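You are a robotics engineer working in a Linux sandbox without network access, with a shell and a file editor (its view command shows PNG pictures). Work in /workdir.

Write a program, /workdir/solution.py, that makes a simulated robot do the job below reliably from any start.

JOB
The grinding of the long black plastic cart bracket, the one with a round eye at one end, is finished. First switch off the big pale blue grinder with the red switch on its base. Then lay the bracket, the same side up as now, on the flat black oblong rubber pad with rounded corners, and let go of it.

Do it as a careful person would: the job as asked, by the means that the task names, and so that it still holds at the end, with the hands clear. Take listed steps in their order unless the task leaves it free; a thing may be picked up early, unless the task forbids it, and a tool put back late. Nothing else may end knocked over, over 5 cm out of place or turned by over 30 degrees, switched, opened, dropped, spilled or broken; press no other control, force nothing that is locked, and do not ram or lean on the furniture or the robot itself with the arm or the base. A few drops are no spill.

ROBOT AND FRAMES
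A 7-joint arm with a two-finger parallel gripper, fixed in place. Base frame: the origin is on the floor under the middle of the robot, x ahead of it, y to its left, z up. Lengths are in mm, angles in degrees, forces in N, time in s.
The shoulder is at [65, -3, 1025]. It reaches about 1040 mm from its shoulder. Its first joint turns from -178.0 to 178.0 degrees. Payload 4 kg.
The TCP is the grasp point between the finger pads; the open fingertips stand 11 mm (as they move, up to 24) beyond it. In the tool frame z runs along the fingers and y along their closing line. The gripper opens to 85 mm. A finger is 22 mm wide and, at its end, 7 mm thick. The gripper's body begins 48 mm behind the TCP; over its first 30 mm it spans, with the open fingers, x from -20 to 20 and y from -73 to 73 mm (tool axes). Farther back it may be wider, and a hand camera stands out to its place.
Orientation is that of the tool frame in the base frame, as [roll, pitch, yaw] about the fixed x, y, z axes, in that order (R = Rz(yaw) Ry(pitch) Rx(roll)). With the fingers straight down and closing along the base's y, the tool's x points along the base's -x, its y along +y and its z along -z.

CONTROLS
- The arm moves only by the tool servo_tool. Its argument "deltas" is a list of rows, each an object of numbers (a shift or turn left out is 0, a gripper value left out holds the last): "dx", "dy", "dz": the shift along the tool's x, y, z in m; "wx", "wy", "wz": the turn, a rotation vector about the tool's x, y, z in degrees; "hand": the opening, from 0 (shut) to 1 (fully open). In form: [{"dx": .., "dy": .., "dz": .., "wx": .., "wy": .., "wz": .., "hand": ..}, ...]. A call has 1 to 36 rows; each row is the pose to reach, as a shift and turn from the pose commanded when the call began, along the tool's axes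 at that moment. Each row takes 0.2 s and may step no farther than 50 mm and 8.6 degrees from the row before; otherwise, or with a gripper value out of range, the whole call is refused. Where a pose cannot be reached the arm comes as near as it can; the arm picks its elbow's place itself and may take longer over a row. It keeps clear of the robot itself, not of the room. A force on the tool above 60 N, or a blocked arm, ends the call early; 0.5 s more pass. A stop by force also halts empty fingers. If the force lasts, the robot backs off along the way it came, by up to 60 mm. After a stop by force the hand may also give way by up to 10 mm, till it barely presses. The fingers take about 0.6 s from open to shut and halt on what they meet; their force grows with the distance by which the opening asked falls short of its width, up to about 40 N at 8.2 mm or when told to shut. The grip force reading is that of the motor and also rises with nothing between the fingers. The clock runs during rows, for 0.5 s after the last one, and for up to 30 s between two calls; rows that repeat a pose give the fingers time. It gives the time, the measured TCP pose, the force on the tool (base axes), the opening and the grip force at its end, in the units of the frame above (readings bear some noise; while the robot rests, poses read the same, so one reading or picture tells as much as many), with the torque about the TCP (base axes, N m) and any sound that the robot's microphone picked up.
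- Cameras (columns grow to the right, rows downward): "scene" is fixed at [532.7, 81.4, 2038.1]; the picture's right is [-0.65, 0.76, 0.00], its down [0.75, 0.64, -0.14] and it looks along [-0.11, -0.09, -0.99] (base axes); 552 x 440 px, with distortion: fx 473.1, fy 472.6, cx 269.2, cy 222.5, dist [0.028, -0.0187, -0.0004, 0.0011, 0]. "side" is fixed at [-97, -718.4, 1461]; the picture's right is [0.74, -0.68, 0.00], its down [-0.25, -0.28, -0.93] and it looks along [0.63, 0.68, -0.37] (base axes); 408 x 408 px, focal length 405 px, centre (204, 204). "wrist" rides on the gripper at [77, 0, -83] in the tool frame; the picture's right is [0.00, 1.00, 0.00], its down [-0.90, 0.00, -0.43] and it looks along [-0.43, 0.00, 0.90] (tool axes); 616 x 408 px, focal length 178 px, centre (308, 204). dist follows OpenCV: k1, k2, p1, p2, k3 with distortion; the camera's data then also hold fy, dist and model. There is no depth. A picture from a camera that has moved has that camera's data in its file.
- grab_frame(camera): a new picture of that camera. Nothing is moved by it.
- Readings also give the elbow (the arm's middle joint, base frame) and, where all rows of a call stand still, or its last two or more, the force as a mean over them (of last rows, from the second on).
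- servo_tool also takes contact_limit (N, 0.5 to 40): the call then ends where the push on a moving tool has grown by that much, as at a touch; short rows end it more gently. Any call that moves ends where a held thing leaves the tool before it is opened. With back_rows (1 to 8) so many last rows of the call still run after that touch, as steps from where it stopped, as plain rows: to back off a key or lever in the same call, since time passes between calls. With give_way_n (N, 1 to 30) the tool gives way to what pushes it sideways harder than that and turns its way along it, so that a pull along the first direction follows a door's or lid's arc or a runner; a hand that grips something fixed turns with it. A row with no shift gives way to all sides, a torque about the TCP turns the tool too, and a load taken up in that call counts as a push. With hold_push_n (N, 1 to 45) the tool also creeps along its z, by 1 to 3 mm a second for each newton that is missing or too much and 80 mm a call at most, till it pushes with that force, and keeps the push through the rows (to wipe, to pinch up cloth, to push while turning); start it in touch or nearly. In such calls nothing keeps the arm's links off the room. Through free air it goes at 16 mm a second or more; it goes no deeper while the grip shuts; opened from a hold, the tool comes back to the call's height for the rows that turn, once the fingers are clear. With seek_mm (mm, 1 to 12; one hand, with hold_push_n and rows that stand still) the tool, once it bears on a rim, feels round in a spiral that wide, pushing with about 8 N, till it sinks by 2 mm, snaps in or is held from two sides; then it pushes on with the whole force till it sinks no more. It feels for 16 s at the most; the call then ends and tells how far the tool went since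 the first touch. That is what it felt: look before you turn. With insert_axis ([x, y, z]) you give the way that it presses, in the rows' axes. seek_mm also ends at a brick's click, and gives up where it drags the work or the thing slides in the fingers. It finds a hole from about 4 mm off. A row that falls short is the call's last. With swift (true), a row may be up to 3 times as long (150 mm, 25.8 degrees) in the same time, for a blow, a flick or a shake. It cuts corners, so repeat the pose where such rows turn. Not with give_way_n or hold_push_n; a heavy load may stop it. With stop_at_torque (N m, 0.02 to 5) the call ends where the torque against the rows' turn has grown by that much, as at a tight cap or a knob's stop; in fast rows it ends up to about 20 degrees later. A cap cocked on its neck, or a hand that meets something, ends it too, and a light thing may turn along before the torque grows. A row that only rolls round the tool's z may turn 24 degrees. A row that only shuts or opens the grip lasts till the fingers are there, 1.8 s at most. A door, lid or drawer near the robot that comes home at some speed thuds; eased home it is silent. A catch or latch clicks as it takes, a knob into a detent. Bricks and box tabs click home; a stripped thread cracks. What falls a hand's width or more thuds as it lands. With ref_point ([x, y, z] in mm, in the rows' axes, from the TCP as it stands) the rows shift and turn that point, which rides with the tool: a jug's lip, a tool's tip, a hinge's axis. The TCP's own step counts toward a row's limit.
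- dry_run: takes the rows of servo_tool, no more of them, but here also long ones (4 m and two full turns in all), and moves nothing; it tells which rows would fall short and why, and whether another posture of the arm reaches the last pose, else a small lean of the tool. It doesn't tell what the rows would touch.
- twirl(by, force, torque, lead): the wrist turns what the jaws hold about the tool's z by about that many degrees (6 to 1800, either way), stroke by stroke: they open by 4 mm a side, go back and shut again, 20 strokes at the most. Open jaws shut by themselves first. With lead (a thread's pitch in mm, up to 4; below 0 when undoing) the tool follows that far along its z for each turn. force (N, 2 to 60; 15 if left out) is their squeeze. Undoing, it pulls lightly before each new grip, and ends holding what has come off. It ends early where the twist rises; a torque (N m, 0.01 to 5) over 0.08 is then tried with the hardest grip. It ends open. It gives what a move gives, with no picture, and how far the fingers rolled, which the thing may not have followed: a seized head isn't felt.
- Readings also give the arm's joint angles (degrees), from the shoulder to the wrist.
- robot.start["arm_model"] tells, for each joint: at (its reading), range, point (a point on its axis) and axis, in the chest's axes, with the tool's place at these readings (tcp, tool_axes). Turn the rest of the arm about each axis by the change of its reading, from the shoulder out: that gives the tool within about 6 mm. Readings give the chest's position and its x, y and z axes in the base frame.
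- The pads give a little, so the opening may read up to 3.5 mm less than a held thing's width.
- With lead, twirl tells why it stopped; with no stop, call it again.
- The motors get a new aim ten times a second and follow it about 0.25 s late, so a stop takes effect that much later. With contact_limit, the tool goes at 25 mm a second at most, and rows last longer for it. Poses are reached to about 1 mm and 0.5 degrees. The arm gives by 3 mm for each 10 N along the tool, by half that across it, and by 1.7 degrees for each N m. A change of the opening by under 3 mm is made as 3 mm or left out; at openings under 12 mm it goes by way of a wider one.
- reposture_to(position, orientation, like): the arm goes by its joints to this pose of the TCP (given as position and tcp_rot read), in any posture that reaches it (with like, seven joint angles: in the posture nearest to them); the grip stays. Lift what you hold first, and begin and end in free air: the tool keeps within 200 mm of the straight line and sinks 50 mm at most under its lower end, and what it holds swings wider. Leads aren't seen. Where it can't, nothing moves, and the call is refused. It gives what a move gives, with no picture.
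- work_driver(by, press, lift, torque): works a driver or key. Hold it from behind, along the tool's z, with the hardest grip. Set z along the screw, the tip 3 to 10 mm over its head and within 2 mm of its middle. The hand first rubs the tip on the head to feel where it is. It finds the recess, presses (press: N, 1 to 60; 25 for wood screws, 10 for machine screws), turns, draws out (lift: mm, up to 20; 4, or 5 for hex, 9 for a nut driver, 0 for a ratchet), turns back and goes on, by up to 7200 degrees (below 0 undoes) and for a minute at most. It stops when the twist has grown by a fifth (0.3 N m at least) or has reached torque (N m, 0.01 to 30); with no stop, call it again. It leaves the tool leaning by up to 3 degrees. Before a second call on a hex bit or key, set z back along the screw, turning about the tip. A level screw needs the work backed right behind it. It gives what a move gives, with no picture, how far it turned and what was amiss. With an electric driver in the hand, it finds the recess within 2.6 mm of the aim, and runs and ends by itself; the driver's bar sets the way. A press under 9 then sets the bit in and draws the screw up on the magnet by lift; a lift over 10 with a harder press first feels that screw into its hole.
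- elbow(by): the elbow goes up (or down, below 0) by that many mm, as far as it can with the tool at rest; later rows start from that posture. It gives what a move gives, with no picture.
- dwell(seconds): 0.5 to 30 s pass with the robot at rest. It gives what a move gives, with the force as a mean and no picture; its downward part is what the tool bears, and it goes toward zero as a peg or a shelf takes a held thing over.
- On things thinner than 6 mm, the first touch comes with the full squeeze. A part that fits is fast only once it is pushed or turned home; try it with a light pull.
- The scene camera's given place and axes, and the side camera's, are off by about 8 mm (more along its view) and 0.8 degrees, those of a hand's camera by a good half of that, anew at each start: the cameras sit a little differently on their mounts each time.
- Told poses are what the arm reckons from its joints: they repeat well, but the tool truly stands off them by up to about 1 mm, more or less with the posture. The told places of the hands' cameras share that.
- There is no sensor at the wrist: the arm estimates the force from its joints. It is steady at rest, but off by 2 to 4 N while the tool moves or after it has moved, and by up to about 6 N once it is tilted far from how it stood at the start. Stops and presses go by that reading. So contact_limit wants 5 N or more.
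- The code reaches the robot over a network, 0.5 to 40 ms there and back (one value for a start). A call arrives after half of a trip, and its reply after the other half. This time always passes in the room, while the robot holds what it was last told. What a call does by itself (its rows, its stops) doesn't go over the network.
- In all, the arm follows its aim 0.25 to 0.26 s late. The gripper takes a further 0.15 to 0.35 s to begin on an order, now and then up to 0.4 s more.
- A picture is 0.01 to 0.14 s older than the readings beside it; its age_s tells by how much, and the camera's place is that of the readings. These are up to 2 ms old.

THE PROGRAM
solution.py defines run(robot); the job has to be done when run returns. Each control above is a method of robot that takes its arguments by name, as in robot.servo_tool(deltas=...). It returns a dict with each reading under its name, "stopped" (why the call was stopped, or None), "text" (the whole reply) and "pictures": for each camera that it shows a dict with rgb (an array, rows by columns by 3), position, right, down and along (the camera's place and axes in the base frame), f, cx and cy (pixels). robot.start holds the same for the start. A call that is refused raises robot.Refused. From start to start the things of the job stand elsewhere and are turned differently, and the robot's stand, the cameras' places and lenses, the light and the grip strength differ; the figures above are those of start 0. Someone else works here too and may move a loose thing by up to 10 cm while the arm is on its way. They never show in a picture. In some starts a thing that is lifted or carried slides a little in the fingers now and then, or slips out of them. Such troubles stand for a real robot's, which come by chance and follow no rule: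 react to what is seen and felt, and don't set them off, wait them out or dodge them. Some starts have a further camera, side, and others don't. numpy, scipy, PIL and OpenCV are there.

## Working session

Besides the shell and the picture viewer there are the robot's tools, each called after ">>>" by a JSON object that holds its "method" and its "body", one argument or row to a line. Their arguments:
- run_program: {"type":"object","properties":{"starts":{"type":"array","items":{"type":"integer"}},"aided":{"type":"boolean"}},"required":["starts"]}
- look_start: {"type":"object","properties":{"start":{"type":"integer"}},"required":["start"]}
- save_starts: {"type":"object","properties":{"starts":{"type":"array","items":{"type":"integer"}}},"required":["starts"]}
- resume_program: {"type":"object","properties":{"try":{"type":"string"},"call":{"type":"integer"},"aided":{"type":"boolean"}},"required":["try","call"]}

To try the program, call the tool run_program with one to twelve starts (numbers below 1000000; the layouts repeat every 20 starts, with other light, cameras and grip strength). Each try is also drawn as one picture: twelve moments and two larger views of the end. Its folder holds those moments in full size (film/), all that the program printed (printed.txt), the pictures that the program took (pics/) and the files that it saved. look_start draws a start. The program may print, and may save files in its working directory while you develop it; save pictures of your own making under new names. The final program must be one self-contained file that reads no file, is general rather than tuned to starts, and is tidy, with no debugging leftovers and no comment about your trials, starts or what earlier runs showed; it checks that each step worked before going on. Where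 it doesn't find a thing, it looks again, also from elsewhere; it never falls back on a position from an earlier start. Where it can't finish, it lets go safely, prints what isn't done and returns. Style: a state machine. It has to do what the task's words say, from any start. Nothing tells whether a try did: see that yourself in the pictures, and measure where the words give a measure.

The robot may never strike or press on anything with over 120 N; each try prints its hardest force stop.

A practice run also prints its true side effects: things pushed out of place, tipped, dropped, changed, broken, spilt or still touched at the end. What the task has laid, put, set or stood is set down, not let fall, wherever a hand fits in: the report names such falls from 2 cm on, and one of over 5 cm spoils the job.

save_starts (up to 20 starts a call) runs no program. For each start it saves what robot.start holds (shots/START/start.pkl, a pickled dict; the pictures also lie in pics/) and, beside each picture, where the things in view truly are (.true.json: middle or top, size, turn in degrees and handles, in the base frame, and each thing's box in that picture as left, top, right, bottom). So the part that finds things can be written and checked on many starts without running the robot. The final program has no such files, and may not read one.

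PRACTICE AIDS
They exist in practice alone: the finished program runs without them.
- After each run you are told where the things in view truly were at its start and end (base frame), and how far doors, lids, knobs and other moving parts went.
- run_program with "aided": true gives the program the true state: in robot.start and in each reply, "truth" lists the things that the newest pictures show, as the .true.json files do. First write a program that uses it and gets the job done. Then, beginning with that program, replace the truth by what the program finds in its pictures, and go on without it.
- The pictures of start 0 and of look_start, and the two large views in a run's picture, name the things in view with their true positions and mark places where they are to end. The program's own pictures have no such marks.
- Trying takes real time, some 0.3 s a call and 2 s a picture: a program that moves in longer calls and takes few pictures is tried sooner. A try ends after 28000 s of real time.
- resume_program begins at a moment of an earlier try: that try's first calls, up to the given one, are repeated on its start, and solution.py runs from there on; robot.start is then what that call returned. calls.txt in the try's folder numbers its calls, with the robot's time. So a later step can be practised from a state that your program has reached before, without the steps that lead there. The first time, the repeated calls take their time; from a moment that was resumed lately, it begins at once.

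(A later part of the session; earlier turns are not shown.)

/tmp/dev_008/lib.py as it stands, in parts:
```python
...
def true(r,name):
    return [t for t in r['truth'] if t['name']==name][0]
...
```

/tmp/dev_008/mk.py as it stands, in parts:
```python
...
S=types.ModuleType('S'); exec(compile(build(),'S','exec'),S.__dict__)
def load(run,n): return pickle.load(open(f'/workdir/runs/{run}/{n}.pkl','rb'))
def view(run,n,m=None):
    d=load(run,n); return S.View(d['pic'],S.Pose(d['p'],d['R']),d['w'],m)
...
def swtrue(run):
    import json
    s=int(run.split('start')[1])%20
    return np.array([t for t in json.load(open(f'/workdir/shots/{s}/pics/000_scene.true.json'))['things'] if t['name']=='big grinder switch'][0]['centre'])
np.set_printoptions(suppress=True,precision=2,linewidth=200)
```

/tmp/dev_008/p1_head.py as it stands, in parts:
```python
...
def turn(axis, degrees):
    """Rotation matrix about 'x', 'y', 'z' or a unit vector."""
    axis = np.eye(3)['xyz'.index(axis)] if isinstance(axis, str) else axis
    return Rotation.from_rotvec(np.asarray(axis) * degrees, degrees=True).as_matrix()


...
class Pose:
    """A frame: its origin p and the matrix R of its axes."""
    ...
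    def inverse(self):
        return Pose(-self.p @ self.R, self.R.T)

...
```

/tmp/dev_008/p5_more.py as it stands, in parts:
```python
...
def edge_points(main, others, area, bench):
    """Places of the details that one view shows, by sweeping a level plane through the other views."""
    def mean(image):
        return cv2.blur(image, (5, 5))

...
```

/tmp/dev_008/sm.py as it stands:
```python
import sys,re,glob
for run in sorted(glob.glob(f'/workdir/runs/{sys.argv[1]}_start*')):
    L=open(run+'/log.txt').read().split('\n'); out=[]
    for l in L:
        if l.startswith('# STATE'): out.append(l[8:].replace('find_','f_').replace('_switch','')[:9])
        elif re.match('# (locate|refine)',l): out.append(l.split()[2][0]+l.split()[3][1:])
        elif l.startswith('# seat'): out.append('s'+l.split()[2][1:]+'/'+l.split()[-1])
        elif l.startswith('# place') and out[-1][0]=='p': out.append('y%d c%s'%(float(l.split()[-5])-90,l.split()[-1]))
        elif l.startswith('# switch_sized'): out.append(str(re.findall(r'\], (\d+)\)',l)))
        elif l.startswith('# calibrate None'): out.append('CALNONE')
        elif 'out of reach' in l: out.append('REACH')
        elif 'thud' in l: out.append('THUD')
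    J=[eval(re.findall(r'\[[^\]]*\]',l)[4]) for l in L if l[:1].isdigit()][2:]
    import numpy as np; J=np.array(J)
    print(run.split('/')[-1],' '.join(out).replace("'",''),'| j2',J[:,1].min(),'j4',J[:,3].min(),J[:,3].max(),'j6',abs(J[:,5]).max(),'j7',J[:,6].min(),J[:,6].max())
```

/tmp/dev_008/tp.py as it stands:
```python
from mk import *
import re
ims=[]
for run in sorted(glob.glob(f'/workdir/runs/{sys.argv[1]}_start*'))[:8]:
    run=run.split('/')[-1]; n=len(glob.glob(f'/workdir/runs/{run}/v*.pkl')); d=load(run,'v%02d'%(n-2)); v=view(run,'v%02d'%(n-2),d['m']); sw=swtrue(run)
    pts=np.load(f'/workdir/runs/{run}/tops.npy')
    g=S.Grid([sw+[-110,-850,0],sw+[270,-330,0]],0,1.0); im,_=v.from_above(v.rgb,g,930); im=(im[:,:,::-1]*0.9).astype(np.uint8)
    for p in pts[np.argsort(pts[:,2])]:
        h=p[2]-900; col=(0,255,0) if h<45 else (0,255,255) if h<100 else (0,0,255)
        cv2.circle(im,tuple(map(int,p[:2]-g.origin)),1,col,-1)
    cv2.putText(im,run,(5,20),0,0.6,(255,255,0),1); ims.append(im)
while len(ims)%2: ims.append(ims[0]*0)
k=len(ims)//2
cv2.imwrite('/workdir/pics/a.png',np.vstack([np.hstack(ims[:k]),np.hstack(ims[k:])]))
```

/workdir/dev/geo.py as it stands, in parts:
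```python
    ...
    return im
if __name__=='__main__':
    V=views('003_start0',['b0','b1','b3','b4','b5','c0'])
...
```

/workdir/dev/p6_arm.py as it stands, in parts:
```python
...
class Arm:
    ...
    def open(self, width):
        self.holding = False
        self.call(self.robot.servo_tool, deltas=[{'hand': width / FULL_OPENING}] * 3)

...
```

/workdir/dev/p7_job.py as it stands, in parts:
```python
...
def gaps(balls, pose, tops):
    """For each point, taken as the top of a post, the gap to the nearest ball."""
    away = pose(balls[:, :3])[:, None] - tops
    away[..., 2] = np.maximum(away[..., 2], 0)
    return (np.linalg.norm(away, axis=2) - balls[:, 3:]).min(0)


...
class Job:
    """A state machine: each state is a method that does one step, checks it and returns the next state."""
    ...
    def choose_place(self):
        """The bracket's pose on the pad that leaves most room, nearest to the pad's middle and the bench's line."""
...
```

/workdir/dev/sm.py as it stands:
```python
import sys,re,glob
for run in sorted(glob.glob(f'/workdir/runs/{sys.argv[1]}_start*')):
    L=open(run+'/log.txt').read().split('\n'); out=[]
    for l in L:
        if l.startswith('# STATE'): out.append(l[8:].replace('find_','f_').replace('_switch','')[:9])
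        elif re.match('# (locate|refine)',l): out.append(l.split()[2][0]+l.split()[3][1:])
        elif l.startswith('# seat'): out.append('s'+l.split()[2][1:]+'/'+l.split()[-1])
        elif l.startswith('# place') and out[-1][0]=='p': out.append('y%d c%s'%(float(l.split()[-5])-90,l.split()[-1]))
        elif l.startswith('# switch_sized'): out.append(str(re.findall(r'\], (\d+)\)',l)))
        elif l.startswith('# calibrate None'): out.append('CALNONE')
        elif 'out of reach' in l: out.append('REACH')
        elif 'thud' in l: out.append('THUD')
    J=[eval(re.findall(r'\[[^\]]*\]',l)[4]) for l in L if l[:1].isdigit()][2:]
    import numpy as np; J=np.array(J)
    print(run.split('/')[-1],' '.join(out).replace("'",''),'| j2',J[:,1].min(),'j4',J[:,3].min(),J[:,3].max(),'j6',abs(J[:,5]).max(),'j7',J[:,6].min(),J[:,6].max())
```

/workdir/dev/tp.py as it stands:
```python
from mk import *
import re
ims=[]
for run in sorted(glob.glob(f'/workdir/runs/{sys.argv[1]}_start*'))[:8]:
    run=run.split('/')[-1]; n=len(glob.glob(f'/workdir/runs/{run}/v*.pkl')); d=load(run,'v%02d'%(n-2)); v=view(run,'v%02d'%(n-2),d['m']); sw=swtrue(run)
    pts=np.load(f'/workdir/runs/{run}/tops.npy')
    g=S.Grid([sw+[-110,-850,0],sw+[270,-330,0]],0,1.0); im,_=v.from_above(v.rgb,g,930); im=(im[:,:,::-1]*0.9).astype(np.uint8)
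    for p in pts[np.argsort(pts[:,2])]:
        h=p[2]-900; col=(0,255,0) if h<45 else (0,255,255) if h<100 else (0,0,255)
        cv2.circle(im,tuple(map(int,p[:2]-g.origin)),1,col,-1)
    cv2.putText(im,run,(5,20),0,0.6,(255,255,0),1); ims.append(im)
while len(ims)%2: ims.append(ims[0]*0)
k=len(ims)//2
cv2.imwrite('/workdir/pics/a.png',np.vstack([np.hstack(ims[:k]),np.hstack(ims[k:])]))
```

>>> {"method": "run_program", "body": {
  "starts": [25,28,29,31,35,37,38,39]
}}

```text
start 25: the program ran to its end; ended at 113 s after 77 calls; force stops 0; side effects: none; picture: runs/009_start25/film.png
truly, at the start (base frame, mm): big grinder switch middle [623.0, 225.0, 952.0], turned to 25.0 degrees (shut -25.0, open 25.0); cracked cart bracket middle [575.0, 21.0, 1053.0], turned -90.0 degrees; rubber pad middle [663.0, -416.0, 908.0], turned -98.0 degrees; big grinder right eye shield middle [711.0, 20.0, 1199.0], turned to 160.0 degrees (shut -48.0, open 160.0); coarse grinding wheel middle [720.0, 20.0, 1062.0], turned to 132581.7 degrees (shut 0.0, open 360.0); drill bit middle [598.0, -181.0, 902.0], turned 6.0 degrees; drill bit middle [600.0, -187.0, 902.0], turned 6.0 degrees; drill bit middle [601.0, -194.0, 902.0], turned 6.0 degrees; drill bit middle [602.0, -201.0, 902.0], turned 6.0 degrees; drill bit middle [603.0, -207.0, 902.0], turned 6.0 degrees; drill bit middle [604.0, -214.0, 902.0], turned 6.0 degrees; backing pad middle [635.0, -22.0, 912.0], turned -90.0 degrees; drill bit middle [606.0, -220.0, 902.0], turned 6.0 degrees
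truly, at the end (base frame, mm): big grinder switch middle [623.0, 225.0, 942.0], turned to -24.9 degrees (shut -25.0, open 25.0); cracked cart bracket middle [650.0, -417.0, 935.0], turned -110.0 degrees; rubber pad middle [663.0, -416.0, 908.0], turned -98.0 degrees; drill bit middle [606.0, -220.0, 902.0], turned 6.0 degrees; drill bit middle [604.0, -214.0, 902.0], turned 6.0 degrees; drill bit middle [603.0, -207.0, 902.0], turned 6.0 degrees; drill bit middle [602.0, -201.0, 902.0], turned 6.0 degrees; drill bit middle [601.0, -194.0, 902.0], turned 6.0 degrees; drill bit middle [600.0, -187.0, 902.0], turned 6.0 degrees; drill bit middle [598.0, -181.0, 902.0], turned 6.0 degrees; tin can middle [799.0, -424.0, 967.0], turned -90.0 degrees; hex nut middle [711.0, -202.0, 909.0], turned 17.0 degrees; welding rod stub middle [794.0, -425.0, 941.0], turned -81.0 degrees; welding rod stub middle [798.0, -425.0, 939.0], turned -89.0 degrees; shallow tin middle [720.0, -194.0, 915.0], turned -90.0 degrees; steel shim middle [785.0, -320.0, 901.0], turned -66.0 degrees
truly, parts that move: big grinder switch turns from -25 (shut) to 25 (open) degrees: 25 at the start, -24.9 to 25 on the way, -24.9 at the end; big grinder right eye shield turns from -48 (shut) to 160 (open) degrees: 160 at the start, 160 to 160 on the way, 160 at the end; coarse grinding wheel turns from 0 (shut) to 360 (open) degrees: 132582 at the start, 132582 to 1.35171e+06 on the way, 1.35171e+06 at the end; big grinder left eye shield turns from -48 (shut) to 160 (open) degrees: -48 at the start, -48 to -48 on the way, -48 at the end; fine grinding wheel turns from 0 (shut) to 360 (open) degrees: 545939 at the start, 545939 to 1.35023e+06 on the way, 1.35023e+06 at the end; small grinder right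 eye shield turns from -48 (shut) to 160 (open) degrees: 160 at the start, 160 to 160 on the way, 160 at the end; small grinding wheel turns from 0 (shut) to 360 (open) degrees: 0 at the start, 0 to 0 on the way, 0 at the end
Done.

start 28: the program ran to its end; ended at 105 s after 77 calls; force stops 0; side effects: none; picture: runs/009_start28/film.png
truly, at the start (base frame, mm): big grinder switch middle [573.0, 175.0, 952.0], turned to 25.0 degrees (shut -25.0, open 25.0); cracked cart bracket middle [525.0, -29.0, 1053.0], turned -90.0 degrees; rubber pad middle [612.0, -464.0, 908.0], turned -24.0 degrees; big grinder right eye shield middle [661.0, -30.0, 1199.0], turned to 160.0 degrees (shut -48.0, open 160.0); coarse grinding wheel middle [670.0, -30.0, 1062.0], turned to 125304.9 degrees (shut 0.0, open 360.0); backing pad middle [585.0, -72.0, 912.0], turned -90.0 degrees; big grinder left eye shield middle [563.0, 420.0, 1145.0], turned to -48.0 degrees (shut -48.0, open 160.0)
truly, at the end (base frame, mm): big grinder switch middle [573.0, 175.0, 942.0], turned to -24.9 degrees (shut -25.0, open 25.0); cracked cart bracket middle [597.0, -472.0, 935.0], turned -110.0 degrees; rubber pad middle [612.0, -464.0, 908.0], turned -24.0 degrees; drill bit middle [556.0, -270.0, 902.0], turned 6.0 degrees; drill bit middle [554.0, -264.0, 902.0], turned 6.0 degrees; drill bit middle [553.0, -257.0, 902.0], turned 6.0 degrees; drill bit middle [552.0, -251.0, 902.0], turned 6.0 degrees; drill bit middle [551.0, -244.0, 902.0], turned 6.0 degrees; drill bit middle [550.0, -237.0, 902.0], turned 6.0 degrees; drill bit middle [548.0, -231.0, 902.0], turned 6.0 degrees; tin can middle [749.0, -474.0, 967.0], turned -90.0 degrees; welding rod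 stub middle [744.0, -475.0, 941.0], turned -81.0 degrees; hex nut middle [661.0, -252.0, 909.0], turned 17.0 degrees; welding rod stub middle [748.0, -475.0, 939.0], turned -89.0 degrees; wide tape roll middle [651.0, -607.0, 946.0], turned -90.0 degrees; steel shim middle [735.0, -370.0, 901.0], turned -66.0 degrees
truly, parts that move: big grinder switch turns from -25 (shut) to 25 (open) degrees: 25 at the start, -24.9 to 25 on the way, -24.9 at the end; big grinder right eye shield turns from -48 (shut) to 160 (open) degrees: 160 at the start, 160 to 160 on the way, 160 at the end; coarse grinding wheel turns from 0 (shut) to 360 (open) degrees: 125305 at the start, 125305 to 1.1285e+06 on the way, 1.1285e+06 at the end; big grinder left eye shield turns from -48 (shut) to 160 (open) degrees: -48 at the start, -48 to -48 on the way, -48 at the end; fine grinding wheel turns from 0 (shut) to 360 (open) degrees: 258142 at the start, 258142 to 861956 on the way, 861956 at the end; small grinder right eye shield turns from -48 (shut) to 160 (open) degrees: 160 at the start, 160 to 160 on the way, 160 at the end; small grinding wheel turns from 0 (shut) to 360 (open) degrees: 0 at the start, 0 to 0 on the way, 0 at the end
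Done.

start 29: the program ran to its end; ended at 108 s after 77 calls; force stops 0; side effects: none; picture: runs/009_start29/film.png
truly, at the start (base frame, mm): big grinder switch middle [523.0, 225.0, 952.0], turned to 25.0 degrees (shut -25.0, open 25.0); cracked cart bracket middle [475.0, 21.0, 1053.0], turned -90.0 degrees; rubber pad middle [562.0, -403.0, 908.0], turned 90.0 degrees; drill bit middle [502.0, -200.0, 902.0], turned 6.0 degrees; drill bit middle [501.0, -194.0, 902.0], turned 6.0 degrees; drill bit middle [503.0, -207.0, 902.0], turned 6.0 degrees; drill bit middle [500.0, -187.0, 902.0], turned 6.0 degrees; drill bit middle [504.0, -214.0, 902.0], turned 6.0 degrees; drill bit middle [498.0, -181.0, 902.0], turned 6.0 degrees; drill bit middle [506.0, -220.0, 902.0], turned 6.0 degrees; big grinder right eye shield middle [611.0, 20.0, 1199.0], turned to 160.0 degrees (shut -48.0, open 160.0); coarse grinding wheel middle [620.0, 20.0, 1062.0], turned to 123641.6 degrees (shut 0.0, open 360.0)
truly, at the end (base frame, mm): big grinder switch middle [523.0, 225.0, 942.0], turned to -24.9 degrees (shut -25.0, open 25.0); cracked cart bracket middle [551.0, -405.0, 935.0], turned -105.0 degrees; rubber pad middle [562.0, -403.0, 908.0], turned 90.0 degrees; drill bit middle [506.0, -220.0, 902.0], turned 6.0 degrees; drill bit middle [504.0, -214.0, 902.0], turned 6.0 degrees; drill bit middle [503.0, -207.0, 902.0], turned 6.0 degrees; drill bit middle [502.0, -200.0, 902.0], turned 6.0 degrees; drill bit middle [501.0, -194.0, 902.0], turned 6.0 degrees; drill bit middle [500.0, -187.0, 902.0], turned 6.0 degrees; drill bit middle [498.0, -181.0, 902.0], turned 6.0 degrees; hex nut middle [611.0, -202.0, 909.0], turned 17.0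 degrees; tin can middle [699.0, -424.0, 967.0], turned -90.0 degrees; shallow tin middle [620.0, -194.0, 915.0], turned -90.0 degrees; welding rod stub middle [694.0, -425.0, 941.0], turned -81.0 degrees; steel shim middle [685.0, -320.0, 901.0], turned -66.0 degrees; welding rod stub middle [698.0, -425.0, 939.0], turned -89.0 degrees
truly, parts that move: big grinder switch turns from -25 (shut) to 25 (open) degrees: 25 at the start, -24.9 to 25 on the way, -24.9 at the end; big grinder right eye shield turns from -48 (shut) to 160 (open) degrees: 160 at the start, 160 to 160 on the way, 160 at the end; coarse grinding wheel turns from 0 (shut) to 360 (open) degrees: 123642 at the start, 123642 to 1.35212e+06 on the way, 1.35212e+06 at the end; big grinder left eye shield turns from -48 (shut) to 160 (open) degrees: -48 at the start, -48 to -48 on the way, -48 at the end; fine grinding wheel turns from 0 (shut) to 360 (open) degrees: 460759 at the start, 460759 to 1.34487e+06 on the way, 1.34487e+06 at the end; small grinder right eye shield turns from -48 (shut) to 160 (open) degrees: 160 at the start, 160 to 160 on the way, 160 at the end; small grinding wheel turns from 0 (shut) to 360 (open) degrees: 0 at the start, 0 to 0 on the way, 0 at the end
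Done.

start 31: the program ran to its end; ended at 95 s after 77 calls; force stops 0; side effects: none; picture: runs/009_start31/film.png
truly, at the start (base frame, mm): big grinder switch middle [573.0, 225.0, 952.0], turned to 25.0 degrees (shut -25.0, open 25.0); cracked cart bracket middle [525.0, 21.0, 1053.0], turned -90.0 degrees; rubber pad middle [574.0, -413.0, 908.0], turned -74.0 degrees; big grinder left eye shield middle [563.0, 470.0, 1145.0], turned to -48.0 degrees (shut -48.0, open 160.0); fine grinding wheel middle [670.0, 470.0, 1062.0], turned to 124889.1 degrees (shut 0.0, open 360.0); big grinder right eye shield middle [661.0, 20.0, 1199.0], turned to 160.0 degrees (shut -48.0, open 160.0); small grinder right eye shield middle [629.0, 618.0, 1127.0], turned to 160.0 degrees (shut -48.0, open 160.0)
truly, at the end (base frame, mm): big grinder switch middle [573.0, 225.0, 942.0], turned to -24.9 degrees (shut -25.0, open 25.0); cracked cart bracket middle [574.0, -419.0, 935.0], turned -95.0 degrees; rubber pad middle [574.0, -413.0, 908.0], turned -74.0 degrees; drill bit middle [556.0, -220.0, 902.0], turned 6.0 degrees; drill bit middle [554.0, -214.0, 902.0], turned 6.0 degrees; drill bit middle [553.0, -207.0, 902.0], turned 6.0 degrees; drill bit middle [552.0, -201.0, 902.0], turned 6.0 degrees; drill bit middle [551.0, -194.0, 902.0], turned 6.0 degrees; drill bit middle [550.0, -187.0, 902.0], turned 6.0 degrees; drill bit middle [548.0, -181.0, 902.0], turned 6.0 degrees; hex nut middle [661.0, -202.0, 909.0], turned 17.0 degrees; tin can middle [749.0, -424.0, 967.0], turned -90.0 degrees; welding rod stub middle [744.0, -425.0, 941.0], turned -81.0 degrees; shallow tin middle [670.0, -194.0, 915.0], turned -90.0 degrees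; wide tape roll middle [651.0, -557.0, 946.0], turned -90.0 degrees; welding rod stub middle [748.0, -425.0, 939.0], turned -89.0 degrees
truly, parts that move: big grinder switch turns from -25 (shut) to 25 (open) degrees: 25 at the start, -24.9 to 25 on the way, -24.9 at the end; big grinder left eye shield turns from -48 (shut) to 160 (open) degrees: -48 at the start, -48 to -48 on the way, -48 at the end; fine grinding wheel turns from 0 (shut) to 360 (open) degrees: 124889 at the start, 124889 to 1.04858e+06 on the way, 1.04858e+06 at the end; big grinder right eye shield turns from -48 (shut) to 160 (open) degrees: 160 at the start, 160 to 160 on the way, 160 at the end; small grinder right eye shield turns from -48 (shut) to 160 (open) degrees: 160 at the start, 160 to 160 on the way, 160 at the end; coarse grinding wheel turns from 0 (shut) to 360 (open) degrees: 197029 at the start, 197029 to 1.05546e+06 on the way, 1.05546e+06 at the end; small grinding wheel turns from 0 (shut) to 360 (open) degrees: 0 at the start, 0 to 0 on the way, 0 at the end
Done.

start 35: the program ran to its end; ended at 100 s after 77 calls; force stops 0; side effects: none; picture: runs/009_start35/film.png
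truly, at the start (base frame, mm): big grinder switch middle [573.0, 275.0, 952.0], turned to 25.0 degrees (shut -25.0, open 25.0); cracked cart bracket middle [525.0, 71.0, 1053.0], turned -90.0 degrees; rubber pad middle [616.0, -281.0, 908.0], turned -7.0 degrees; big grinder right eye shield middle [661.0, 70.0, 1199.0], turned to 160.0 degrees (shut -48.0, open 160.0); coarse grinding wheel middle [670.0, 70.0, 1062.0], turned to 133205.5 degrees (shut 0.0, open 360.0); backing pad middle [585.0, 28.0, 912.0], turned -90.0 degrees; drill bit middle [548.0, -131.0, 902.0], turned 6.0 degrees; drill bit middle [550.0, -137.0, 902.0], turned 6.0 degrees; drill bit middle [551.0, -144.0, 902.0], turned 6.0 degrees
truly, at the end (base frame, mm): big grinder switch middle [573.0, 275.0, 942.0], turned to -24.9 degrees (shut -25.0, open 25.0); cracked cart bracket middle [613.0, -286.0, 935.0], turned -90.0 degrees; rubber pad middle [616.0, -281.0, 908.0], turned -7.0 degrees; drill bit middle [556.0, -170.0, 902.0], turned 6.0 degrees; drill bit middle [554.0, -164.0, 902.0], turned 6.0 degrees; drill bit middle [553.0, -157.0, 902.0], turned 6.0 degrees; drill bit middle [552.0, -151.0, 902.0], turned 6.0 degrees; drill bit middle [551.0, -144.0, 902.0], turned 6.0 degrees; drill bit middle [550.0, -137.0, 902.0], turned 6.0 degrees; drill bit middle [548.0, -131.0, 902.0], turned 6.0 degrees; hex nut middle [661.0, -152.0, 909.0], turned 17.0 degrees; shallow tin middle [670.0, -144.0, 915.0], turned -90.0 degrees; washer middle [682.0, -142.0, 905.0], turned -149.0 degrees; hex nut middle [686.0, -129.0, 909.0], turned -165.0 degrees; steel shim middle [735.0, -270.0, 901.0], turned -66.0 degrees; brass cap middle [724.0, -89.0, 904.0], turned -90.0 degrees
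truly, parts that move: big grinder switch turns from -25 (shut) to 25 (open) degrees: 25 at the start, -24.9 to 25 on the way, -24.9 at the end; big grinder right eye shield turns from -48 (shut) to 160 (open) degrees: 160 at the start, 160 to 160 on the way, 160 at the end; coarse grinding wheel turns from 0 (shut) to 360 (open) degrees: 133206 at the start, 133206 to 1.13804e+06 on the way, 1.13804e+06 at the end; big grinder left eye shield turns from -48 (shut) to 160 (open) degrees: -48 at the start, -48 to -48 on the way, -48 at the end; fine grinding wheel turns from 0 (shut) to 360 (open) degrees: 284954 at the start, 284954 to 1.13636e+06 on the way, 1.13636e+06 at the end; small grinder right eye shield turns from -48 (shut) to 160 (open) degrees: 160 at the start, 160 to 160 on the way, 160 at the end; small grinding wheel turns from 0 (shut) to 360 (open) degrees: 0 at the start, 0 to 0 on the way, 0 at the end
Done.

start 37: the program ran to its end; ended at 114 s after 77 calls; force stops 0; side effects: none; picture: runs/009_start37/film.png
truly, at the start (base frame, mm): big grinder switch middle [573.0, 225.0, 952.0], turned to 25.0 degrees (shut -25.0, open 25.0); cracked cart bracket middle [525.0, 21.0, 1053.0], turned -90.0 degrees; rubber pad middle [566.0, -310.0, 908.0], turned 179.0 degrees; big grinder right eye shield middle [661.0, 20.0, 1199.0], turned to 160.0 degrees (shut -48.0, open 160.0); drill bit middle [548.0, -181.0, 902.0], turned 6.0 degrees; drill bit middle [550.0, -187.0, 902.0], turned 6.0 degrees; drill bit middle [551.0, -194.0, 902.0], turned 6.0 degrees; drill bit middle [552.0, -200.0, 902.0], turned 6.0 degrees; drill bit middle [553.0, -207.0, 902.0], turned 6.0 degrees; drill bit middle [554.0, -214.0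, 902.0], turned 6.0 degrees; drill bit middle [556.0, -220.0, 902.0], turned 6.0 degrees; coarse grinding wheel middle [670.0, 20.0, 1062.0], turned to 129255.2 degrees (shut 0.0, open 360.0); backing pad middle [585.0, -21.0, 912.0], turned -90.0 degrees
truly, at the end (base frame, mm): big grinder switch middle [573.0, 225.0, 942.0], turned to -24.9 degrees (shut -25.0, open 25.0); cracked cart bracket middle [565.0, -316.0, 935.0], turned -90.0 degrees; rubber pad middle [566.0, -310.0, 908.0], turned 179.0 degrees; drill bit middle [556.0, -220.0, 902.0], turned 6.0 degrees; drill bit middle [554.0, -214.0, 902.0], turned 6.0 degrees; drill bit middle [553.0, -207.0, 902.0], turned 6.0 degrees; drill bit middle [552.0, -200.0, 902.0], turned 6.0 degrees; drill bit middle [551.0, -194.0, 902.0], turned 6.0 degrees; drill bit middle [550.0, -187.0, 902.0], turned 6.0 degrees; drill bit middle [548.0, -181.0, 902.0], turned 6.0 degrees; hex nut middle [661.0, -202.0, 909.0], turned 17.0 degrees; shallow tin middle [670.0, -194.0, 915.0], turned -90.0 degrees; washer middle [682.0, -191.0, 905.0], turned -149.0 degrees; hex nut middle [686.0, -179.0, 909.0], turned -165.0 degrees; backing pad middle [585.0, -21.0, 912.0], turned -90.0 degrees; steel shim middle [736.0, -320.0, 901.0], turned -66.0 degrees
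truly, parts that move: big grinder switch turns from -25 (shut) to 25 (open) degrees: 25 at the start, -24.9 to 25 on the way, -24.9 at the end; big grinder right eye shield turns from -48 (shut) to 160 (open) degrees: 160 at the start, 160 to 160 on the way, 160 at the end; coarse grinding wheel turns from 0 (shut) to 360 (open) degrees: 129255 at the start, 129255 to 1.38946e+06 on the way, 1.38946e+06 at the end; big grinder left eye shield turns from -48 (shut) to 160 (open) degrees: -48 at the start, -48 to -48 on the way, -48 at the end; fine grinding wheel turns from 0 (shut) to 360 (open) degrees: 519763 at the start, 519763 to 1.38786e+06 on the way, 1.38786e+06 at the end; small grinder right eye shield turns from -48 (shut) to 160 (open) degrees: 160 at the start, 160 to 160 on the way, 160 at the end; small grinding wheel turns from 0 (shut) to 360 (open) degrees: 0 at the start, 0 to 0 on the way, 0 at the end
Done.

start 38: the program ran to its end; ended at 110 s after 77 calls; force stops 0; side effects: none; picture: runs/009_start38/film.png
truly, at the start (base frame, mm): big grinder switch middle [623.0, 225.0, 952.0], turned to 25.0 degrees (shut -25.0, open 25.0); cracked cart bracket middle [575.0, 21.0, 1053.0], turned -90.0 degrees; rubber pad middle [630.0, -396.0, 908.0], turned 173.0 degrees
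truly, at the end (base frame, mm): big grinder switch middle [623.0, 225.0, 942.0], turned to -24.9 degrees (shut -25.0, open 25.0); cracked cart bracket middle [630.0, -402.0, 935.0], turned -96.0 degrees; rubber pad middle [630.0, -396.0, 908.0], turned 173.0 degrees; drill bit middle [606.0, -220.0, 902.0], turned 6.0 degrees; drill bit middle [604.0, -214.0, 902.0], turned 6.0 degrees; drill bit middle [603.0, -207.0, 902.0], turned 6.0 degrees; drill bit middle [602.0, -201.0, 902.0], turned 6.0 degrees; drill bit middle [601.0, -194.0, 902.0], turned 6.0 degrees; drill bit middle [600.0, -187.0, 902.0], turned 6.0 degrees; drill bit middle [598.0, -181.0, 902.0], turned 6.0 degrees; hex nut middle [711.0, -202.0, 909.0], turned 17.0 degrees; shallow tin middle [720.0, -194.0, 915.0], turned -90.0 degrees; tin can middle [799.0, -424.0, 967.0], turned -90.0 degrees; washer middle [732.0, -192.0, 905.0], turned -149.0 degrees; welding rod stub middle [794.0, -425.0, 941.0], turned -81.0 degrees; steel shim middle [785.0, -320.0, 901.0], turned -66.0 degrees
truly, parts that move: big grinder switch turns from -25 (shut) to 25 (open) degrees: 25 at the start, -24.9 to 25 on the way, -24.9 at the end; big grinder right eye shield turns from -48 (shut) to 160 (open) degrees: 160 at the start, 160 to 160 on the way, 160 at the end; big grinder left eye shield turns from -48 (shut) to 160 (open) degrees: -48 at the start, -48 to -48 on the way, -48 at the end; coarse grinding wheel turns from 0 (shut) to 360 (open) degrees: 458058 at the start, 458058 to 1.31064e+06 on the way, 1.31064e+06 at the end; fine grinding wheel turns from 0 (shut) to 360 (open) degrees: 501065 at the start, 501065 to 1.30798e+06 on the way, 1.30798e+06 at the end; small grinder right eye shield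 turns from -48 (shut) to 160 (open) degrees: 160 at the start, 160 to 160 on the way, 160 at the end; small grinding wheel turns from 0 (shut) to 360 (open) degrees: 0 at the start, 0 to 0 on the way, 0 at the end
Done.

start 39: the program ran to its end; ended at 97 s after 77 calls; force stops 0; side effects: none; picture: runs/009_start39/film.png
truly, at the start (base frame, mm): big grinder switch middle [573.0, 225.0, 952.0], turned to 25.0 degrees (shut -25.0, open 25.0); cracked cart bracket middle [525.0, 21.0, 1053.0], turned -90.0 degrees; rubber pad middle [551.0, -334.0, 908.0], turned 180.0 degrees; big grinder left eye shield middle [563.0, 470.0, 1145.0], turned to -48.0 degrees (shut -48.0, open 160.0); fine grinding wheel middle [670.0, 470.0, 1062.0], turned to 121354.6 degrees (shut 0.0, open 360.0); small grinder right eye shield middle [629.0, 618.0, 1127.0], turned to 160.0 degrees (shut -48.0, open 160.0)
truly, at the end (base frame, mm): big grinder switch middle [573.0, 225.0, 942.0], turned to -24.9 degrees (shut -25.0, open 25.0); cracked cart bracket middle [551.0, -338.0, 935.0], turned -105.0 degrees; rubber pad middle [551.0, -334.0, 908.0], turned 180.0 degrees; drill bit middle [556.0, -220.0, 902.0], turned 6.0 degrees; drill bit middle [554.0, -214.0, 902.0], turned 6.0 degrees; drill bit middle [553.0, -207.0, 902.0], turned 6.0 degrees; drill bit middle [552.0, -201.0, 902.0], turned 6.0 degrees; drill bit middle [551.0, -194.0, 902.0], turned 6.0 degrees; drill bit middle [550.0, -187.0, 902.0], turned 6.0 degrees; drill bit middle [548.0, -181.0, 902.0], turned 6.0 degrees; hex nut middle [661.0, -202.0, 909.0], turned 17.0 degrees; shallow tin middle [670.0, -194.0, 915.0], turned -90.0 degrees; washer middle [682.0,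 -192.0, 905.0], turned -149.0 degrees; hex nut middle [686.0, -179.0, 909.0], turned -165.0 degrees; steel shim middle [735.0, -320.0, 901.0], turned -66.0 degrees; backing pad middle [585.0, -22.0, 912.0], turned -90.0 degrees
truly, parts that move: big grinder switch turns from -25 (shut) to 25 (open) degrees: 25 at the start, -24.9 to 25 on the way, -24.9 at the end; big grinder left eye shield turns from -48 (shut) to 160 (open) degrees: -48 at the start, -48 to -48 on the way, -48 at the end; fine grinding wheel turns from 0 (shut) to 360 (open) degrees: 121355 at the start, 121355 to 1.10144e+06 on the way, 1.10144e+06 at the end; small grinder right eye shield turns from -48 (shut) to 160 (open) degrees: 160 at the start, 160 to 160 on the way, 160 at the end; big grinder right eye shield turns from -48 (shut) to 160 (open) degrees: 160 at the start, 160 to 160 on the way, 160 at the end; coarse grinding wheel turns from 0 (shut) to 360 (open) degrees: 208670 at the start, 208670 to 1.10526e+06 on the way, 1.10526e+06 at the end; small grinding wheel turns from 0 (shut) to 360 (open) degrees: 0 at the start, 0 to 0 on the way, 0 at the end
Done.
```

```bash
cd /workdir/dev; python3 sm.py 009; python3 tp.py 009
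```

```text
009_start25 f_grinder calibrate inspect [164] press inspect [350] leave f_pad p.95 f_bracket b.91 grasp b.89 lift aim s.87/1.0 p.96 y-20 c13.1 set_down s.89/1.2 check_res b.94 p.95 | j2 -18.6 j4 19.8 127.3 j6 106.6 j7 -128.3 137.6
009_start28 f_grinder calibrate inspect [127] press inspect [316] leave f_pad p.91 f_bracket b.92 grasp b.91 lift aim s.90/3.0 p.86 y-20 c1.6 set_down s.90/3.0 check_res b.93 p.88 | j2 -18.8 j4 19.8 136.7 j6 105.6 j7 -136.4 136.0
009_start29 f_grinder calibrate inspect [153] press inspect [330] leave f_pad p.93 f_bracket b.88 grasp b.86 lift aim s.86/6.1 p.94 y-15 c7.2 set_down s.87/6.2 check_res b.92 p.92 | j2 -18.9 j4 48.0 139.9 j6 108.3 j7 -145.1 121.9
009_start31 f_grinder calibrate inspect [146] press inspect [354] leave f_pad p.96 f_bracket b.92 grasp b.90 lift aim s.88/3.8 p.82 y-5 c0.0 set_down s.89/1.9 check_res b.93 p.96 | j2 -18.9 j4 30.2 135.4 j6 109.4 j7 -141.2 126.3
009_start35 f_grinder calibrate inspect [139] press inspect [328] leave f_pad p.89 f_bracket b.85 grasp b.89 lift aim s.93/0.3 p.86 y0 c0.0 set_down s.94/0.4 check_res b.92 p.89 | j2 -19.1 j4 42.3 131.1 j6 111.3 j7 -136.6 125.2
009_start37 f_grinder calibrate inspect [127] press inspect [328] leave f_pad p.95 f_bracket b.91 grasp b.88 lift aim s.97/0.5 p.78 y0 c0.0 set_down s.96/0.5 check_res b.94 p.96 | j2 -18.8 j4 30.3 135.3 j6 109.6 j7 -141.3 127.2
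009_start38 f_grinder calibrate inspect [146] press inspect [334] leave f_pad p.94 f_bracket b.91 grasp b.88 lift aim s.83/5.9 p.85 y-5 c0.1 set_down s.84/5.5 check_res b.93 p.96 | j2 -19.0 j4 22.5 126.1 j6 106.2 j7 -128.1 138.3
009_start39 f_grinder calibrate inspect [123] press inspect [314] leave f_pad p.88 f_bracket b.89 grasp b.92 lift aim s.95/0.3 p.66 y-15 c1.1 set_down s.95/0.3 check_res b.94 p.91 | j2 -19.0 j4 31.6 135.7 j6 109.8 j7 -141.7 124.1
```

View /workdir/pics/a.png

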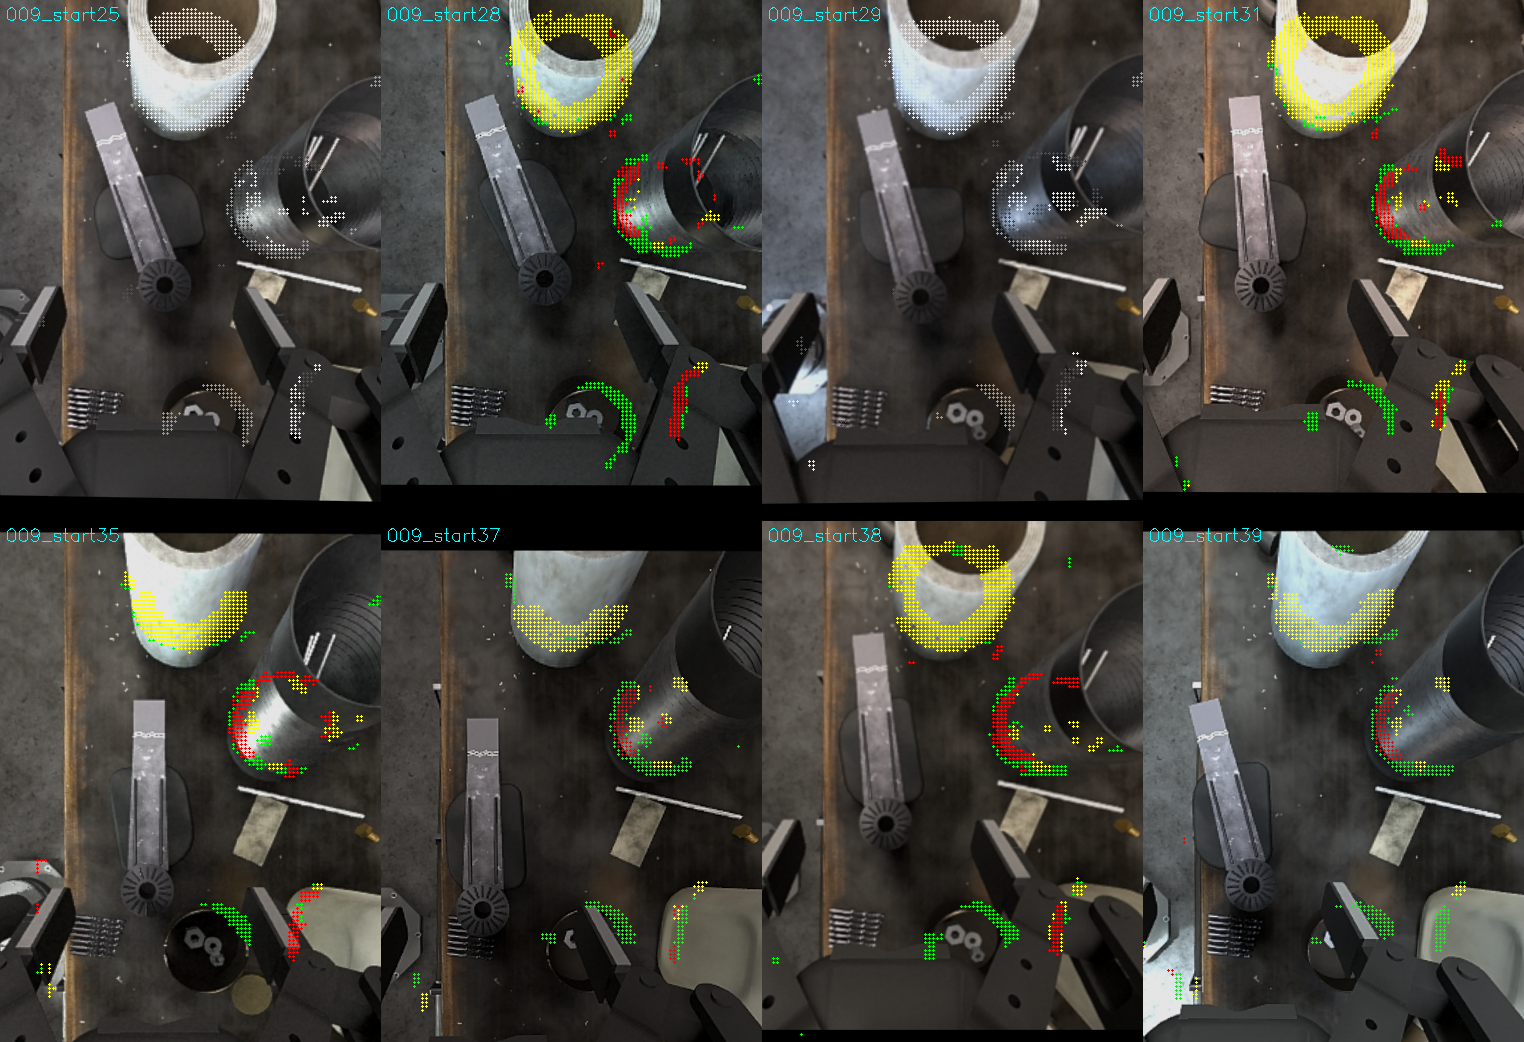

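```bash
cd /workdir/dev; nproc; cat > t16.py <<'E'
from mk import *
import time,json,multiprocessing as mp
from scipy.spatial import KDTree
def truepad(run):
    s=int(run.split('start')[1])%20
    t=[t for t in json.load(open(f'/workdir/shots/{s}/pics/000_scene.true.json'))['things'] if t['name']=='rubber pad'][0]
    return S.Pose(np.array(t['centre'])+[0,0,7],S.turn('z',t['yaw']))
def work(run):
    cv2.setNumThreads(1)
    V=[view(run,'v%02d'%i,load(run,'v%02d'%i)['m']) for i in range(11,17)]
    pad=truepad(run); area,bench=[pad.p-300,pad.p+300],pad.p[2]-16; out={}
    for k in (2,3,5):
        out[k]=[S.edge_points(m,sorted(V,key=lambda v:np.linalg.norm(v.camera.p-m.camera.p))[1:1+k],area,bench) for m in V]
    return run,pad.p,pad.R,out
if __name__=='__main__':
    runs=[r.split('/')[-1] for r in sorted(glob.glob('/workdir/runs/009_start*'))]
    with mp.Pool(4) as p: pickle.dump(p.map(work,runs),open('/tmp/clouds.pkl','wb'))
E
time python3 t16.py
cat > t17.py <<'E'
from mk import *
from scipy.spatial import KDTree
D=pickle.load(open('/tmp/clouds.pkl','rb'))
OB=[(78,-782,50,92),(176,-649,53,134),(97,-419,42,30)]
def ev(name,k,f):
    res=[]
    for run,p,R,out in D:
        pad=S.Pose(p,R); sw=swtrue(run); P=f(out[k],pad)-sw
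        reg=(P[:,0]>-110)&(P[:,0]<165)&(P[:,1]>-800)&(P[:,1]<-380)
        ins=np.zeros(len(P),bool); cov=[]
        for x,y,r,h in OB:
            ins|=(np.hypot(P[:,0]-x,P[:,1]-y)<r+12)&(P[:,2]<h-52+15)
            a0=np.arctan2(-595-y,20-x); a=a0+np.radians(np.arange(-70,71,10)); rim=np.c_[x+r*np.cos(a),y+r*np.sin(a),np.full(len(a),h-52)]
            cov.append((KDTree(P).query(rim)[0]<12).mean() if len(P) else 0)
        res.append([(reg&~ins).sum(),*cov])
    res=np.array(res); print(name,k,'false',res[:,0].astype(int),'cov',res[:,1:].mean(0),res[:,1:].min(0))
def mkf(sup,cl=0,r=6,n=3):
    def f(clouds,pad):
        pts=np.concatenate(clouds); pts=pts[(pts[:,2]>pad.p[2]+6)&(np.abs(pad.inverse()(pts)[:,:2])>(46,62)).any(1)]
        s=sum(KDTree(c).query_ball_point(pts,r,return_length=True)>=n for c in clouds)
        P=np.unique(np.round(pts[s>=sup]/4),axis=0)*4
        if cl: P=P[KDTree(P).query_ball_point(P,20,return_length=True)>=cl]
        return P
    return f
for k in (2,3,5):
    for sup,cl in ((2,0),(2,30),(3,0),(3,12),(3,20),(4,0),(4,8)):
        ev(f'sup{sup} cl{cl}',k,mkf(sup,cl))
E
python3 t17.py
```

```text
2
sup2 cl0 2 false [101  86 148 128 138  70  96 118] cov [1.   0.81 0.48] [1.   0.67 0.47]
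sup2 cl30 2 false [59 45 49 37 41 19 64 23] cov [1.   0.15 0.41] [1.  0.  0.4]
sup3 cl0 2 false [46 22 39 22 23 10 41 16] cov [0.99 0.28 0.37] [0.93 0.   0.27]
sup3 cl12 2 false [46 17 37 19 23 10 41 16] cov [0.99 0.18 0.28] [0.93 0.   0.13]
sup3 cl20 2 false [36 17 33 19 18 10 41 16] cov [0.99 0.04 0.25] [0.93 0.   0.13]
sup4 cl0 2 false [12  3  0  1  0  0  4  0] cov [0.37 0.12 0.  ] [0. 0. 0.]
sup4 cl8 2 false [12  0  0  0  0  0  2  0] cov [0.32 0.03 0.  ] [0. 0. 0.]
sup2 cl0 3 false [153 146 286 126 192  92 157 163] cov [1.   0.88 0.68] [1.   0.67 0.4 ]
sup2 cl30 3 false [106  73 123  52  80  39 100  60] cov [1.   0.3  0.38] [1.   0.   0.33]
sup3 cl0 3 false [73 43 98 41 54 19 80 38] cov [0.99 0.75 0.4 ] [0.93 0.6  0.33]
sup3 cl12 3 false [73 40 98 39 54 18 68 38] cov [0.99 0.63 0.37] [0.93 0.47 0.13]
sup3 cl20 3 false [63 40 98 39 53 18 68 38] cov [0.99 0.39 0.28] [0.93 0.   0.13]
sup4 cl0 3 false [36 18 31 15 22  9 31 16] cov [0.95 0.52 0.  ] [0.73 0.27 0.  ]
sup4 cl8 3 false [36 18 30 15 22  9 26 16] cov [0.95 0.52 0.  ] [0.73 0.27 0.  ]
sup2 cl0 5 false [270 225 407 190 302 196 203 238] cov [1.   0.79 0.77] [1.   0.67 0.53]
sup2 cl30 5 false [109  59 165  78 106  80  77 113] cov [1.   0.1  0.42] [1.   0.   0.33]
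sup3 cl0 5 false [111  61 154  76 104  65  84  96] cov [0.99 0.63 0.61] [0.93 0.53 0.33]
sup3 cl12 5 false [ 88  49 121  52  83  45  59  91] cov [0.99 0.43 0.53] [0.93 0.   0.33]
sup3 cl20 5 false [ 88  46 103  50  62  43  57  64] cov [0.99 0.26 0.51] [0.93 0.   0.33]
sup4 cl0 5 false [48 26 46 34 35 18 37 30] cov [0.94 0.5  0.38] [0.67 0.33 0.33]
sup4 cl8 5 false [48 24 45 32 35 17 37 28] cov [0.94 0.5  0.38] [0.67 0.33 0.33]
real	0m50.532s
user	1m33.734s
sys	0m2.385s
```

```bash
cd /workdir/dev; ls /tmp/clouds.pkl; sed -i 's/<r+12)&(P\[:,2\]<h-52+15)/<r+22)\&(P[:,2]<h-52+25)/' t17.py; python3 - <<'E'
s=open('t17.py').read()
s=s[:s.index('for k in (2,3,5):')]
s=s.replace("res.append([(reg&~ins).sum(),*cov])","""seat=S.Pose(S.PINCH,S.turn('y',30)@S.DOWN).inverse()
        J=S.Job.__new__(S.Job); J.pad=pad; J.grinder=S.Pose(sw); J.seat=seat; J.tops=np.concatenate([P+sw,J.grinder(S.GRINDER_TOPS)])
        pl=J.choose_place(); a=np.radians(np.arange(0,360,4))
        true=np.concatenate([np.c_[x+r*np.cos(a),y+r*np.sin(a),np.full(len(a),h-52)] for x,y,r,h in OB])+sw
        gap=min(S.gaps(S.BRACKET_BALLS,pl,true).min(),S.gaps(S.HAND_BALLS,pl*seat.inverse(),true).min())
        res.append([(reg&~ins).sum(),*cov,gap,pl.yaw-90,np.linalg.norm(pl.p-pad.p)])""")
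s=s.replace("'cov',res[:,1:].mean(0),res[:,1:].min(0))","'cov',res[:,1:4].mean(0),'gap',res[:,4].round().astype(int),'yaw',res[:,5].round().astype(int),'off',res[:,6].round().astype(int))")
s+='''for k in (3,5):
    for sup,cl in ((3,0),(3,12),(3,16),(4,0),(4,8)):
        ev(f'sup{sup} cl{cl}',k,mkf(sup,cl))
'''
open('t17.py','w').write(s)
E
python3 t17.py
```

```text
/tmp/clouds.pkl
sup3 cl0 3 false [ 0  3  1  2  0  0 12  0] cov [0.99 0.75 0.4 ] gap [20 22 31 32 19 47 44 71] yaw [-20 -20 -15  -5   0   0 -10   0] off [10 11 11  5  5  5  5  5]
sup3 cl12 3 false [0 0 1 0 0 0 0 0] cov [0.99 0.63 0.37] gap [20 22 31 32 19 47 38 71] yaw [-20 -20 -15  -5   0   0  -5   0] off [10 11 11  5  5  5  5  5]
sup3 cl16 3 false [0 0 1 0 0 0 0 0] cov [0.99 0.5  0.31] gap [20 22 31 32 19 47 38 71] yaw [-20 -20 -15  -5   0   0  -5   0] off [10 11 11  5  5  5  5  5]
sup4 cl0 3 false [0 0 0 0 0 0 5 0] cov [0.95 0.52 0.  ] gap [20 22 24 32 19 47 32 71] yaw [-20 -20 -15  -5   0   0   0   0] off [10 11  1  5  5  5  5  5]
sup4 cl8 3 false [0 0 0 0 0 0 0 0] cov [0.95 0.52 0.  ] gap [20 22 24 32 19 47 32 71] yaw [-20 -20 -15  -5   0   0   0   0] off [10 11  1  5  5  5  5  5]
sup3 cl0 5 false [23 17 54 26 39 23 27 37] cov [0.99 0.63 0.61] gap [20 21 31 32 19 53 44 71] yaw [-20 -20 -15  -5   0   5 -10   0] off [11 15 11  5  5  5  5  5]
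sup3 cl12 5 false [ 0  5 22  2 19  3  2 32] cov [0.99 0.43 0.53] gap [20 22 31 32 19 47 38 71] yaw [-20 -20 -15  -5   0   0  -5   0] off [10 11 11  5  5  5  5  5]
sup3 cl16 5 false [ 0  2  6  2  9  2  0 15] cov [0.99 0.37 0.53] gap [20 22 31 32 19 47 38 71] yaw [-20 -20 -15  -5   0   0  -5   0] off [10 11 11  5  5  5  5  5]
sup4 cl0 5 false [0 6 4 3 5 1 0 2] cov [0.94 0.5  0.38] gap [20 22 31 32 19 47 32 71] yaw [-20 -20 -15  -5   0   0   0   0] off [10 11 11  5  5  5  5  5]
sup4 cl8 5 false [0 4 3 1 5 0 0 0] cov [0.94 0.5  0.38] gap [20 22 31 32 19 47 32 71] yaw [-20 -20 -15  -5   0   0   0   0] off [10 11 11  5  5  5  5  5]
```

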